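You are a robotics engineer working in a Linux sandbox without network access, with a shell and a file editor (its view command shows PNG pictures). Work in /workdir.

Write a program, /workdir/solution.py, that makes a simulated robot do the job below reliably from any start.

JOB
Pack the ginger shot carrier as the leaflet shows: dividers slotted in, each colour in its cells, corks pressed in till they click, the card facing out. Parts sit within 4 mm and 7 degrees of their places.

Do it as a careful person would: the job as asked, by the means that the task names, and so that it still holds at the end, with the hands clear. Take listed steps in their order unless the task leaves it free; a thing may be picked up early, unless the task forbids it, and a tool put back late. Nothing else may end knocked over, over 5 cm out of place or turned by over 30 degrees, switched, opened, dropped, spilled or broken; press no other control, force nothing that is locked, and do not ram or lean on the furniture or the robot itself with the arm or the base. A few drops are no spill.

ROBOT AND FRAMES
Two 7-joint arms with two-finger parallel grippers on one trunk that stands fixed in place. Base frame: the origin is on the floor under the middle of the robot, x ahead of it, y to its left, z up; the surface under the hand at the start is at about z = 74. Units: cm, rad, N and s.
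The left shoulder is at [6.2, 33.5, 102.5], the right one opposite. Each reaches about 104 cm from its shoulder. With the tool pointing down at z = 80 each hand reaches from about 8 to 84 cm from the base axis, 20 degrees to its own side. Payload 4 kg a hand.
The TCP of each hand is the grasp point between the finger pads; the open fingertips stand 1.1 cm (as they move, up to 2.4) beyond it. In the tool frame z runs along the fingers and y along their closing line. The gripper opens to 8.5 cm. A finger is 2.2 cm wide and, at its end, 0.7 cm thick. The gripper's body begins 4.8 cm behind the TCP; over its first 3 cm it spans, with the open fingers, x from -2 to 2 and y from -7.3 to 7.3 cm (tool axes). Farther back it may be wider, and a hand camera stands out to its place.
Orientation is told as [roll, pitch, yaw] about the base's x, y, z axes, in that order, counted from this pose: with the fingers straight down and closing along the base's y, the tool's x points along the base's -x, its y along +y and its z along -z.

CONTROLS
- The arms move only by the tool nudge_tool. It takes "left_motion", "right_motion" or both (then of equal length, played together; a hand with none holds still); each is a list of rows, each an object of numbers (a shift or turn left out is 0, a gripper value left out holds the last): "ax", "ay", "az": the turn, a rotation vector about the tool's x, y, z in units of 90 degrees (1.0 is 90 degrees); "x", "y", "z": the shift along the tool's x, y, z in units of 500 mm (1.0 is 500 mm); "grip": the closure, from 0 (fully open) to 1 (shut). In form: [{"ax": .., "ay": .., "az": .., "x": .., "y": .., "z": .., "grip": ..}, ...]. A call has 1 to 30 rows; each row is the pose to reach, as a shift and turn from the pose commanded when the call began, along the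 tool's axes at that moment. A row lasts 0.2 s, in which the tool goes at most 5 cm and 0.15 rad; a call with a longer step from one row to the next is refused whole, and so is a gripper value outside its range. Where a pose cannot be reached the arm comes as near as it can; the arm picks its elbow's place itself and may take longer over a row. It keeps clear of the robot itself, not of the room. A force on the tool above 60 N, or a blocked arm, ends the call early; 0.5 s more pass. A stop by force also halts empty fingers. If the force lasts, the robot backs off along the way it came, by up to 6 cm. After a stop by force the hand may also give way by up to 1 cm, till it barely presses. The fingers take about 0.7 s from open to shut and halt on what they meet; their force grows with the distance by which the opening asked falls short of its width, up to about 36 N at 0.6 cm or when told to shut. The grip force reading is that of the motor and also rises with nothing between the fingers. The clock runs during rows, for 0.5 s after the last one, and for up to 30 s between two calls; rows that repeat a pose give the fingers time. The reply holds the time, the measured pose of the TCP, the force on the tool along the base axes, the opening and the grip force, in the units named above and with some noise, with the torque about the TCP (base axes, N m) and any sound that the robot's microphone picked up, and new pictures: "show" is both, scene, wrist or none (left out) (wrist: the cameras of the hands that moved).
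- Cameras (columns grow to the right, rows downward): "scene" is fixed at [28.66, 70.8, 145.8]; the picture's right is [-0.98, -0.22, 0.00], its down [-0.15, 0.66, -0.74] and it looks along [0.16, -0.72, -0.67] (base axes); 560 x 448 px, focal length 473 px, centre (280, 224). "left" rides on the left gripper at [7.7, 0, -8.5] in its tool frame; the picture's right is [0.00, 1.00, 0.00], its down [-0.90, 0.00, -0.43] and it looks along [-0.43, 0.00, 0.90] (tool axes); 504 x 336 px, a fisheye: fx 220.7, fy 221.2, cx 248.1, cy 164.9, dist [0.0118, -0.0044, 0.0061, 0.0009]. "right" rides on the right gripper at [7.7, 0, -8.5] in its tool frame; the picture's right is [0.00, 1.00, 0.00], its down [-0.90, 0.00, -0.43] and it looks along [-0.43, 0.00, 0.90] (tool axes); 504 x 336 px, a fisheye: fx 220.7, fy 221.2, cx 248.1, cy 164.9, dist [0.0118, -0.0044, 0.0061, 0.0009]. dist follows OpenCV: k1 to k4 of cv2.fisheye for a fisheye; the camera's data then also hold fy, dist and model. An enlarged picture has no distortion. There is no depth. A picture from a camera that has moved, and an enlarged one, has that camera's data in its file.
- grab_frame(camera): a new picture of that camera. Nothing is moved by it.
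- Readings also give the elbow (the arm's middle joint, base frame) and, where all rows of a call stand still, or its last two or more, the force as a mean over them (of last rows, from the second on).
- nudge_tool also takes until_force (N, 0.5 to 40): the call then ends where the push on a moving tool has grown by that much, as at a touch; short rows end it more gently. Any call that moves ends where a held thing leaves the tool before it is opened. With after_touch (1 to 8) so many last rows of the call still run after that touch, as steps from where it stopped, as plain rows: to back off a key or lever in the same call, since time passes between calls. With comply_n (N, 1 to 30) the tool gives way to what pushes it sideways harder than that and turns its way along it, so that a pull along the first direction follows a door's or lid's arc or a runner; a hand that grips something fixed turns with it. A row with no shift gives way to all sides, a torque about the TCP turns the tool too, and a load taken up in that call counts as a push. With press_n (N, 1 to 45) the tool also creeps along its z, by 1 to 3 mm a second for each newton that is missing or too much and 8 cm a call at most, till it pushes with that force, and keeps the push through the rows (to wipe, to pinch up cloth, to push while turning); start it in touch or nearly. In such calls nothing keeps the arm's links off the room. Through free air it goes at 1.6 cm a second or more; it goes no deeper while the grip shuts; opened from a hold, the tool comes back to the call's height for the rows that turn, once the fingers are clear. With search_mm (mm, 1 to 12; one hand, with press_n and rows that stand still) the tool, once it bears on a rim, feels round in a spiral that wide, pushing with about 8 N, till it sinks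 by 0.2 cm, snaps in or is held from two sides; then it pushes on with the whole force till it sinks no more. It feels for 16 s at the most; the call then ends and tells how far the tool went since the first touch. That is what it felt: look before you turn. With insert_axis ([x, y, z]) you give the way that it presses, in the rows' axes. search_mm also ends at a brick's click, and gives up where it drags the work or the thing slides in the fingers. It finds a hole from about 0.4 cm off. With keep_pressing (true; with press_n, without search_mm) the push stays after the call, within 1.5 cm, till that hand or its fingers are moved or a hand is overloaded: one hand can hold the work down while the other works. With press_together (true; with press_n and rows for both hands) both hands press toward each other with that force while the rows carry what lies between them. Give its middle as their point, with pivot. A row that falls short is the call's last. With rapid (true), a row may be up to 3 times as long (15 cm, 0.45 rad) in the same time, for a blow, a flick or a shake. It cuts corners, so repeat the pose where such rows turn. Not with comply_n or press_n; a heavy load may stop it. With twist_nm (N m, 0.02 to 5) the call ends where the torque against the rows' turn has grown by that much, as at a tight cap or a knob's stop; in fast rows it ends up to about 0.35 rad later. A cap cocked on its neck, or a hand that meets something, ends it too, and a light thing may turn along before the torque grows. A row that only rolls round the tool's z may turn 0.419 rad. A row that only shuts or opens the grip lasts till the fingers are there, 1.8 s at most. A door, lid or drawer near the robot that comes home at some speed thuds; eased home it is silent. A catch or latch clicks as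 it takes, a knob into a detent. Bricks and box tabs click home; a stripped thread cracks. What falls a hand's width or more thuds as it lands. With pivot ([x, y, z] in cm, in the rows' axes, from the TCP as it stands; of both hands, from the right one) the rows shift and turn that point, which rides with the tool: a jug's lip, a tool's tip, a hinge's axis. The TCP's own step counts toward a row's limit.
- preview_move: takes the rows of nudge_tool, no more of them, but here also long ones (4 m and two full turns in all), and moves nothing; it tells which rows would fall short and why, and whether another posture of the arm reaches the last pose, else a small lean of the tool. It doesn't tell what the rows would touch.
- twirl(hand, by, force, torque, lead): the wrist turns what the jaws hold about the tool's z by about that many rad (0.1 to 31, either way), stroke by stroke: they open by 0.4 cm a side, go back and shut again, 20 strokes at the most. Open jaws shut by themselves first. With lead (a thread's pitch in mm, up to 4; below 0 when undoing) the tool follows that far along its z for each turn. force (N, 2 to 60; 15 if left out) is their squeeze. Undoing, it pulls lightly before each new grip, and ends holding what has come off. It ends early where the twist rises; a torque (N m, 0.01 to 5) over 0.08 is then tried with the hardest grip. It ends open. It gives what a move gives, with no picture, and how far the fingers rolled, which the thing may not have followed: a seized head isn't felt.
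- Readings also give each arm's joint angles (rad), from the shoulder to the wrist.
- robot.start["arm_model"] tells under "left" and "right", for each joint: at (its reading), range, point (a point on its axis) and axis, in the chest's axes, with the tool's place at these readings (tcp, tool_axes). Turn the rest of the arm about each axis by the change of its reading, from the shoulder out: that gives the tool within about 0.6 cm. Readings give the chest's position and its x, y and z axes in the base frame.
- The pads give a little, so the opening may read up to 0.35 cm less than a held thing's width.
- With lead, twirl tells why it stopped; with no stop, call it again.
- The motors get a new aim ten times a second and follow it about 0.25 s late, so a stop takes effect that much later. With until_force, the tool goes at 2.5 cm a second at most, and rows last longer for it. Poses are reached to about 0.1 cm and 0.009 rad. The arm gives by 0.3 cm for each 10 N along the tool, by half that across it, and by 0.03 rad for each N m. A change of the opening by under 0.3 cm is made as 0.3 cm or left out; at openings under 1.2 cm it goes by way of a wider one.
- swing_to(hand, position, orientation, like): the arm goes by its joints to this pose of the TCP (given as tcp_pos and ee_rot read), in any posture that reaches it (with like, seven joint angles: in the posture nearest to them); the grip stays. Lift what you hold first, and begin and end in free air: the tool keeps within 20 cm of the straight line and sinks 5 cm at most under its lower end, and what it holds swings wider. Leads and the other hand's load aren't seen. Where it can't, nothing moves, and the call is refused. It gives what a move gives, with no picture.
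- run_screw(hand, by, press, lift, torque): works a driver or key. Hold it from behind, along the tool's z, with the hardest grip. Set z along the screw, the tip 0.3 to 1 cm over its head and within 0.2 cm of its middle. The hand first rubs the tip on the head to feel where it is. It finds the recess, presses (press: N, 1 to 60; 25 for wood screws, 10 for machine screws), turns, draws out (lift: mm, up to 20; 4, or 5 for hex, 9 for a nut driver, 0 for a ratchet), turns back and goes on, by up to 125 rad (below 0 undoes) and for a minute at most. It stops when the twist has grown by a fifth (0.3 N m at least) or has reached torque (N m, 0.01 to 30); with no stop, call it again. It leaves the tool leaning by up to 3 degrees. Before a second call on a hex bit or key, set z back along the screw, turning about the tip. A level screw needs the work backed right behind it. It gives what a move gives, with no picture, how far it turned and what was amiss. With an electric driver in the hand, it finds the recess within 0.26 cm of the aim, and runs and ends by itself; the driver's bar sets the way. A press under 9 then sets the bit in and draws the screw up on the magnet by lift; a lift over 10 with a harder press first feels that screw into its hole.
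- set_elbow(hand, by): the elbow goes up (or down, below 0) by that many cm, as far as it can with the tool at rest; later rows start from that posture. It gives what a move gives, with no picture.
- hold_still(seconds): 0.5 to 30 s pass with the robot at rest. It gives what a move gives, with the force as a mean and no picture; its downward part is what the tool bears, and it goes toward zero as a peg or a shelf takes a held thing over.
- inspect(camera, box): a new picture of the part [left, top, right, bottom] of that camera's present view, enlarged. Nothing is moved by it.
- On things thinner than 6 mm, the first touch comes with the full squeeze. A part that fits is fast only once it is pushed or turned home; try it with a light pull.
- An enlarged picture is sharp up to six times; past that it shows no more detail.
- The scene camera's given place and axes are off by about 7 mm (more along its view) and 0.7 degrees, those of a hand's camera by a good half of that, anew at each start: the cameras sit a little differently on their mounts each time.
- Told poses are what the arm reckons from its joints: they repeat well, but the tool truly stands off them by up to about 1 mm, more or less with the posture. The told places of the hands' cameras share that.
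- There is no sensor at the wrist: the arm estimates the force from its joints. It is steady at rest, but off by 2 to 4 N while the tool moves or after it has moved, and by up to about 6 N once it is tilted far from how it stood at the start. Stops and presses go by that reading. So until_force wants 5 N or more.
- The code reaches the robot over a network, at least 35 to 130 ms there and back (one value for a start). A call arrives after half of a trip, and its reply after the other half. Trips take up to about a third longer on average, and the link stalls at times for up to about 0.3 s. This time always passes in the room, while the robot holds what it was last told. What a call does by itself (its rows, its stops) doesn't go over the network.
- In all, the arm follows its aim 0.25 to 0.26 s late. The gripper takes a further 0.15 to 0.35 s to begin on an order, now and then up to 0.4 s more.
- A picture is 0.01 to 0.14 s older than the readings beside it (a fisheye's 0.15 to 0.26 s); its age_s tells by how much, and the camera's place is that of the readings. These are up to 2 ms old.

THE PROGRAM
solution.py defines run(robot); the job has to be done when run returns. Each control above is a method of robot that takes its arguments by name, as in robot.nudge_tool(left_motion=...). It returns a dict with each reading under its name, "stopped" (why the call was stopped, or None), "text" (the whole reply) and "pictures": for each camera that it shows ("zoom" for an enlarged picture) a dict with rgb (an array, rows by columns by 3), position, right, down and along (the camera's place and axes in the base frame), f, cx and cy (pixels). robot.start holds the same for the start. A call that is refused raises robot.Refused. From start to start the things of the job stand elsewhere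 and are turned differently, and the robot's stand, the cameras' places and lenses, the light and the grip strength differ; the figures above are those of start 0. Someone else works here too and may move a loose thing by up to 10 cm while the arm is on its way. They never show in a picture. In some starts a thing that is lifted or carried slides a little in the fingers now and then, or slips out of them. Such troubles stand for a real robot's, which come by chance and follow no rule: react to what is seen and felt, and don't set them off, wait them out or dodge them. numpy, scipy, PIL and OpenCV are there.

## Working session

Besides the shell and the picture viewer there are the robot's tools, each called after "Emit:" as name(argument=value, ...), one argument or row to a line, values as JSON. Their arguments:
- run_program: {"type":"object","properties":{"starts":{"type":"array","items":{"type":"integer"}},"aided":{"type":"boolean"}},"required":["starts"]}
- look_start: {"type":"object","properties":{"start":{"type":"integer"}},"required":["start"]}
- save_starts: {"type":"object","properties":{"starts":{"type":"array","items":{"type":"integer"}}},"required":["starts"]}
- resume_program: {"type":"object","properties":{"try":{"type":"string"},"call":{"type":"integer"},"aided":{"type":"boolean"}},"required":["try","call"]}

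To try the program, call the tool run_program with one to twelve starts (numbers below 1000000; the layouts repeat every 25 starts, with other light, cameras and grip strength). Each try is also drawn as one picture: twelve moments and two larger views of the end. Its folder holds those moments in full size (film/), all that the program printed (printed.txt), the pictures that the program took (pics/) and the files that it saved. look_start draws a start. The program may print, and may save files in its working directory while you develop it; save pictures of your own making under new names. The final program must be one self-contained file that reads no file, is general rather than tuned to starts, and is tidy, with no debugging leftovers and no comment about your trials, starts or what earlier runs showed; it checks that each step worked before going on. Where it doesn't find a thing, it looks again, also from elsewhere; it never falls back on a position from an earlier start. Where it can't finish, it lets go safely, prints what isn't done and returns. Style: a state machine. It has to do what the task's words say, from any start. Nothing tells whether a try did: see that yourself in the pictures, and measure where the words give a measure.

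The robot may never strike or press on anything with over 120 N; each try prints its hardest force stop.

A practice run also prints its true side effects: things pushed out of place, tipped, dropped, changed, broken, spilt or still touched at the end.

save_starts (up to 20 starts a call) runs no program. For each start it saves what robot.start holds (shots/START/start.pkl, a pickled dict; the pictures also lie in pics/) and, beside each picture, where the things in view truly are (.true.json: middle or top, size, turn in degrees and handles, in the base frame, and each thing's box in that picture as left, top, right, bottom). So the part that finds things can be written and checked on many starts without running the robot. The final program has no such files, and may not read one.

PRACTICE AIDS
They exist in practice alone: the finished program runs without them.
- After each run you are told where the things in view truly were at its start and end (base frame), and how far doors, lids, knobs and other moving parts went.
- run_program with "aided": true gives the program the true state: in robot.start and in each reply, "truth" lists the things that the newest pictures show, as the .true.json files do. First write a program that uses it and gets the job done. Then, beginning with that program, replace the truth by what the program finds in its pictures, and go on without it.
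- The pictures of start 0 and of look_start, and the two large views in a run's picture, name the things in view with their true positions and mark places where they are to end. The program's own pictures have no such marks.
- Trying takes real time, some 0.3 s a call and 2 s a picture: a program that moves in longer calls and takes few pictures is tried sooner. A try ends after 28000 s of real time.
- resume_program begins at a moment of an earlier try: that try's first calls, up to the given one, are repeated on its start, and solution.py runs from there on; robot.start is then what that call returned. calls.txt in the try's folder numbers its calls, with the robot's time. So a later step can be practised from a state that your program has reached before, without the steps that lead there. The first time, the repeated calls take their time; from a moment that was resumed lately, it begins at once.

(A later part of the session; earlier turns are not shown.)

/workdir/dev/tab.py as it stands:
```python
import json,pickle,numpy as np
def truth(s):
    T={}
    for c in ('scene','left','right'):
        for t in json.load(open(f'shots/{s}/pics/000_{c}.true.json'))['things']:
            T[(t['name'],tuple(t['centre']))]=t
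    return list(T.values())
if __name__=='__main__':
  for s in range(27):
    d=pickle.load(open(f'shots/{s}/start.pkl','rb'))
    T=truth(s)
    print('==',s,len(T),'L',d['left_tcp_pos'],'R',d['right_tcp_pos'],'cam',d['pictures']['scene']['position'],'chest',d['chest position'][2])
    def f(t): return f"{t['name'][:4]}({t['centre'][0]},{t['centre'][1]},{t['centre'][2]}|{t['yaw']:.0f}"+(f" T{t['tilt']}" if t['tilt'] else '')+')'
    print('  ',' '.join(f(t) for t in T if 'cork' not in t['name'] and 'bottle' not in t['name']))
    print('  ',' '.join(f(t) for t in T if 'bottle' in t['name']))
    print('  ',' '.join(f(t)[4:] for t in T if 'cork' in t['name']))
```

```bash
cd /workdir; python3 dev/tab.py | grep -v '^==' | cut -c1-260 | awk 'NR%3!=1' | head -52
```

```text
   ging(40.4,-27.6,79.6|-174) ging(38.2,38.0,79.6|78) turm(50.1,-32.3,79.6|-113) turm(51.3,-20.8,79.6|-69) beet(27.5,22.3,79.6|-174) beet(34.3,-26.0,79.6|-96)
   (49.9,-37.6,76.3|-4) (63.1,-24.8,75.3|133) (69.0,-33.0,75.3|80 T180) (25.4,-22.6,76.3|11) (36.4,-42.1,75.4|-170 T90) (66.2,-19.8,75.3|-43 T180)
   ging(37.1,-17.5,79.6|45) ging(57.9,11.1,79.6|112) turm(53.6,-50.1,75.9|-176 T90) turm(35.5,-26.3,79.6|-109) beet(39.9,16.8,79.6|-143) beet(33.7,-37.9,79.6|-164)
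   (37.3,-2.4,76.3|157) (53.2,-26.5,76.3|5) (42.8,-24.1,76.3|127) (38.5,-44.0,76.3|134) (44.8,-32.9,76.3|-141) (51.6,-37.4,76.3|73)
   ging(30.6,9.9,79.6|-121) ging(36.2,44.9,79.6|39) turm(29.3,-5.8,79.6|96) turm(30.8,-13.0,79.6|-176) beet(52.6,22.3,79.6|-165) beet(49.0,-22.4,79.6|-79)
   (38.9,-15.1,76.3|-20) (26.0,-20.1,76.3|88) (33.7,-30.7,76.3|52) (38.5,-21.2,76.3|-105) (42.7,-32.0,76.3|-11) (63.5,-30.1,75.2|73 T61)
   ging(32.2,-28.2,79.6|87) ging(60.9,45.6,79.6|49) turm(54.8,-21.5,79.6|-18) turm(33.3,1.5,79.6|-119) beet(44.6,40.8,79.6|17) beet(35.8,-13.1,79.6|-166)
   (72.6,-14.8,75.2|-73 T61) (53.6,-14.4,76.3|-58) (51.4,-33.7,76.3|-9) (57.3,-34.3,76.3|-151) (46.5,-21.4,76.3|7) (68.4,-27.4,75.3|-8)
   ging(37.5,17.7,79.6|53) ging(72.8,40.3,75.9|-88 T90) turm(48.1,-19.3,79.6|133) turm(54.3,-34.3,79.6|-166) beet(48.5,26.9,79.6|115) beet(39.9,-27.8,79.6|178)
   (38.0,0.9,76.3|-168) (58.3,-19.4,76.3|175) (50.2,-24.9,76.3|6) (56.5,-12.7,76.3|-55) (40.9,-9.0,76.3|138) (68.0,-20.7,75.3|87)
   ging(56.8,-25.6,79.6|45) ging(42.9,23.6,79.6|-33) turm(37.5,-50.1,75.9|-8 T90) turm(48.4,-24.1,79.6|14) beet(30.2,9.9,79.6|7) beet(45.9,-37.3,79.6|91)
   (61.0,10.0,76.3|14) (50.6,-30.5,76.3|-59) (37.8,-12.0,76.3|-64) (61.6,-50.1,75.3|-3 T180) (39.6,-25.5,76.3|72) (68.8,-23.9,75.4|-69 T90)
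   ging(30.4,6.6,79.6|15) ging(52.9,20.3,79.6|-166) turm(42.0,-25.4,79.6|59) turm(40.2,-45.8,75.9|177 T90) beet(36.8,39.4,79.6|103) beet(26.6,-0.8,79.6|-81)
   (50.3,-32.5,76.3|-1) (37.0,-44.7,75.3|-49 T180) (31.9,-14.3,76.3|-22) (36.7,-18.9,76.3|-176) (34.1,-24.6,76.3|-108) (69.9,-29.8,75.3|51 T60)
   ging(36.5,5.7,79.6|170) ging(32.9,34.3,79.6|51) turm(44.5,-24.2,79.6|21) turm(50.0,-17.9,79.6|-101) beet(46.1,29.8,79.6|72) beet(54.0,-25.9,79.6|-165)
   (30.5,-9.3,76.3|-22) (68.7,-13.0,75.4|-91 T90) (38.9,-10.8,76.3|72) (72.7,-22.9,75.3|120 T180) (43.6,-30.8,76.3|-44) (45.4,-36.7,75.4|172 T90)
   ging(27.9,5.4,79.6|-120) ging(53.0,38.5,79.6|-106) turm(68.4,-27.3,75.9|-89 T90) turm(31.3,-5.8,79.6|-43) beet(33.1,-13.6,79.6|162) beet(25.8,-23.6,79.6|114)
   (46.7,-25.5,76.3|59) (52.2,-39.5,76.3|154) (25.3,-9.9,76.3|25) (52.8,-29.3,76.3|-32) (38.0,-37.5,76.3|54) (61.5,-43.0,75.2|-151 T61)
   ging(35.6,12.4,79.6|-20) ging(34.9,5.6,79.6|-97) turm(36.4,-4.1,79.6|125) turm(31.9,-20.4,79.6|49) beet(37.4,28.5,79.6|-157) beet(66.2,-46.4,75.9|-179 T90)
   (51.0,-28.5,76.3|-135) (33.1,-30.1,76.3|-74) (68.0,-33.3,75.3|-49) (54.9,-39.8,76.3|-77) (44.0,-28.0,76.3|100) (56.9,-25.6,76.3|135)
   ging(45.9,-33.9,79.6|132) ging(50.5,20.6,79.6|-178) turm(41.4,-4.8,79.6|-138) turm(78.5,-32.8,75.9|-86 T90) beet(62.9,47.9,75.9|-4 T90) beet(45.0,-24.8,79.6|-10)
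   (54.4,-29.4,76.3|-67) (36.9,-24.0,76.3|177) (52.0,-37.4,76.3|166) (46.9,-46.3,75.3|2 T180) (60.7,-19.7,76.3|-179) (57.4,-38.6,76.3|140)
   ging(27.3,7.0,79.6|-109) ging(27.1,27.8,79.6|-119) turm(28.2,-8.6,79.6|111) turm(29.1,-17.7,79.6|118) beet(40.5,21.4,79.6|115) beet(30.2,-26.1,79.6|55)
   (50.9,-41.4,75.3|20) (41.0,-23.1,76.3|-107) (42.6,-34.9,76.3|43) (49.9,-35.9,76.3|-98) (63.5,-33.6,75.2|-79 T61) (51.6,-22.3,76.3|74)
   ging(56.2,-27.6,79.6|6) ging(48.9,20.0,79.6|-156) turm(49.5,-29.9,79.6|-105) turm(30.8,-17.2,79.6|128) beet(46.0,26.2,79.6|-15) beet(41.7,-32.1,79.6|171)
   (35.5,-8.1,76.3|-60) (37.2,-17.0,76.3|-157) (30.4,-23.6,76.3|0) (33.9,-36.8,76.3|117) (66.2,-34.6,76.3|128) (48.8,-44.0,76.3|-114)
   ging(41.0,4.6,79.6|-86) ging(62.5,14.7,79.6|-56) turm(59.0,-43.1,79.6|80) turm(45.3,-33.2,79.6|12) beet(43.4,-17.2,79.6|96) beet(45.4,-42.5,79.6|117)
   (51.6,-33.5,76.3|-18) (56.4,-28.3,76.3|13) (76.5,-32.7,75.3|117 T180) (54.1,-22.8,76.3|9) (57.1,-33.6,76.3|88) (71.0,-26.4,76.3|-61)
   ging(49.1,-20.5,79.6|142) ging(46.5,24.6,79.6|89) turm(57.3,-24.5,79.6|-58) turm(39.7,-31.1,79.6|4) beet(48.1,18.4,79.6|179) beet(36.1,-24.4,79.6|-144)
   (50.8,-28.7,76.3|-79) (37.8,-6.9,76.3|147) (40.8,-14.5,76.3|142) (65.2,-46.7,75.3|24 T60) (59.0,-38.6,76.3|-153) (46.8,-36.4,76.3|-161)
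   ging(47.6,-23.4,79.6|-136) ging(41.1,18.5,79.6|-100) turm(34.3,-34.7,79.6|-71) turm(33.9,-26.6,79.6|-145) beet(36.6,32.5,79.6|147) beet(25.6,-27.3,79.6|-153)
   (29.4,-10.7,76.3|67) (52.0,-36.0,76.3|-136) (31.4,-2.1,76.3|-35) (69.0,-28.6,75.3|-170 T180) (42.2,-45.3,75.3|164 T180) (61.9,-35.1,76.3|63)
   ging(48.0,-25.9,79.6|132) ging(61.3,17.5,79.6|-155) turm(34.2,-42.8,79.6|12) turm(27.7,-23.1,79.6|-141) beet(32.7,20.1,79.6|-73) beet(44.6,-39.6,79.6|143)
   (39.4,11.5,76.3|40) (33.8,-3.3,76.3|12) (26.8,-16.1,76.3|-57) (35.5,-19.5,76.3|110) (39.9,-27.4,76.3|-106) (67.9,-35.0,75.3|68 T180)
   ging(34.4,2.5,79.6|-33) ging(66.3,34.5,79.6|-174) turm(55.6,-31.3,79.6|68) turm(40.9,-15.3,79.6|-87) beet(36.1,-4.3,79.6|-67) beet(34.8,-23.4,79.6|162)
   (49.2,-16.8,76.3|-107) (54.4,-21.6,76.3|-38) (64.2,-36.3,75.3|48) (47.7,-32.5,76.3|5) (39.4,-29.8,76.3|-146) (49.4,-22.2,76.3|104)
   ging(42.1,-9.0,79.6|75) ging(46.2,29.5,79.6|-70) turm(56.7,-39.0,79.6|162) turm(61.9,-30.8,79.6|-172) beet(62.9,40.5,79.6|134) beet(65.0,-46.3,75.9|0 T90)
   (42.1,-33.0,76.3|128) (67.5,-17.3,76.7|90) (71.7,-17.6,76.3|90) (50.1,-29.3,76.3|176) (48.6,-21.6,76.3|-68) (60.5,-22.9,76.3|62)
   ging(26.6,-5.1,79.6|146) ging(28.4,26.3,79.6|-62) turm(51.1,-55.6,75.9|-1 T90) turm(41.2,-33.0,79.6|112) beet(43.7,26.7,79.6|-176) beet(32.9,-23.9,79.6|20)
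   (50.5,-33.0,76.3|14) (28.6,-29.9,76.3|125) (61.1,-48.9,76.3|-91) (34.1,-40.6,76.3|-65) (40.5,-41.0,76.3|118) (45.7,-49.2,76.3|119)
   ging(31.5,4.4,79.6|24) ging(29.0,22.1,79.6|124) turm(38.0,-24.4,79.6|-97) turm(25.9,-24.6,79.6|105) beet(52.1,40.0,79.6|111) beet(68.4,-32.6,75.9|92 T90)
   (51.8,-22.3,76.3|-103) (46.2,-19.3,76.3|175) (33.3,-13.5,76.3|-4) (44.9,-33.2,76.3|13) (35.2,-31.4,76.3|64) (54.1,-41.3,75.3|7)
   ging(36.8,-24.7,79.6|61) ging(35.5,28.1,79.6|-151) turm(37.9,-12.1,79.6|-177) turm(36.5,-1.2,79.6|-83) beet(50.5,21.6,79.6|17) beet(58.2,-31.6,79.6|92)
   (42.9,-29.7,76.3|156) (73.4,-37.2,75.2|151 T62) (59.6,-39.5,76.3|-55) (50.5,-33.9,76.3|-177) (57.2,-24.9,76.3|-106) (42.6,-43.9,76.3|-137)
   ging(62.0,-18.1,79.6|104) ging(49.0,21.4,79.6|-56) turm(38.4,-25.0,79.6|-129) turm(52.0,-25.1,79.6|-5) beet(35.2,12.3,79.6|-33) beet(45.6,-39.8,79.6|-157)
   (46.4,-26.4,76.3|176) (73.5,-22.2,75.2|75 T61) (38.9,-13.8,76.3|-29) (61.4,-28.6,76.3|-50) (62.0,-39.4,76.3|82) (71.1,-37.8,76.3|-29)
   ging(31.4,-30.8,79.6|162) ging(37.2,29.5,79.6|21) turm(38.1,-33.7,79.6|-18) turm(30.2,11.9,79.6|88) beet(36.6,3.3,79.6|6) beet(51.1,-33.2,79.6|-42)
   (37.9,-8.4,76.3|-161) (65.6,-26.7,76.4|134 T13) (47.6,-15.4,76.3|-123) (34.1,-23.6,76.3|99) (54.3,-22.2,76.3|109) (73.0,-34.0,75.3|-91 T60)
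   ging(32.1,-10.2,79.6|-159) ging(26.7,15.1,79.6|-46) turm(26.8,-39.5,79.6|123) turm(35.1,-38.9,79.6|-82) beet(30.2,1.9,79.6|46) beet(34.1,-21.3,79.6|-83)
   (47.6,-33.6,76.3|166) (33.2,-47.7,76.3|-109) (62.8,-51.3,75.3|-53) (63.1,-37.8,75.3|114) (28.8,-24.8,76.3|16) (45.3,-47.9,76.3|100)
   ging(40.4,-27.6,79.6|-174) ging(38.2,38.0,79.6|78) turm(50.1,-32.3,79.6|-113) turm(51.3,-20.8,79.6|-69) beet(27.5,22.3,79.6|-174) beet(34.3,-26.0,79.6|-96)
   (49.9,-37.6,76.3|-4) (63.1,-24.8,75.3|133) (69.0,-33.0,75.3|80 T180) (25.4,-22.6,76.3|11) (36.4,-42.1,75.4|-170 T90) (66.2,-19.8,75.3|-43 T180)
```

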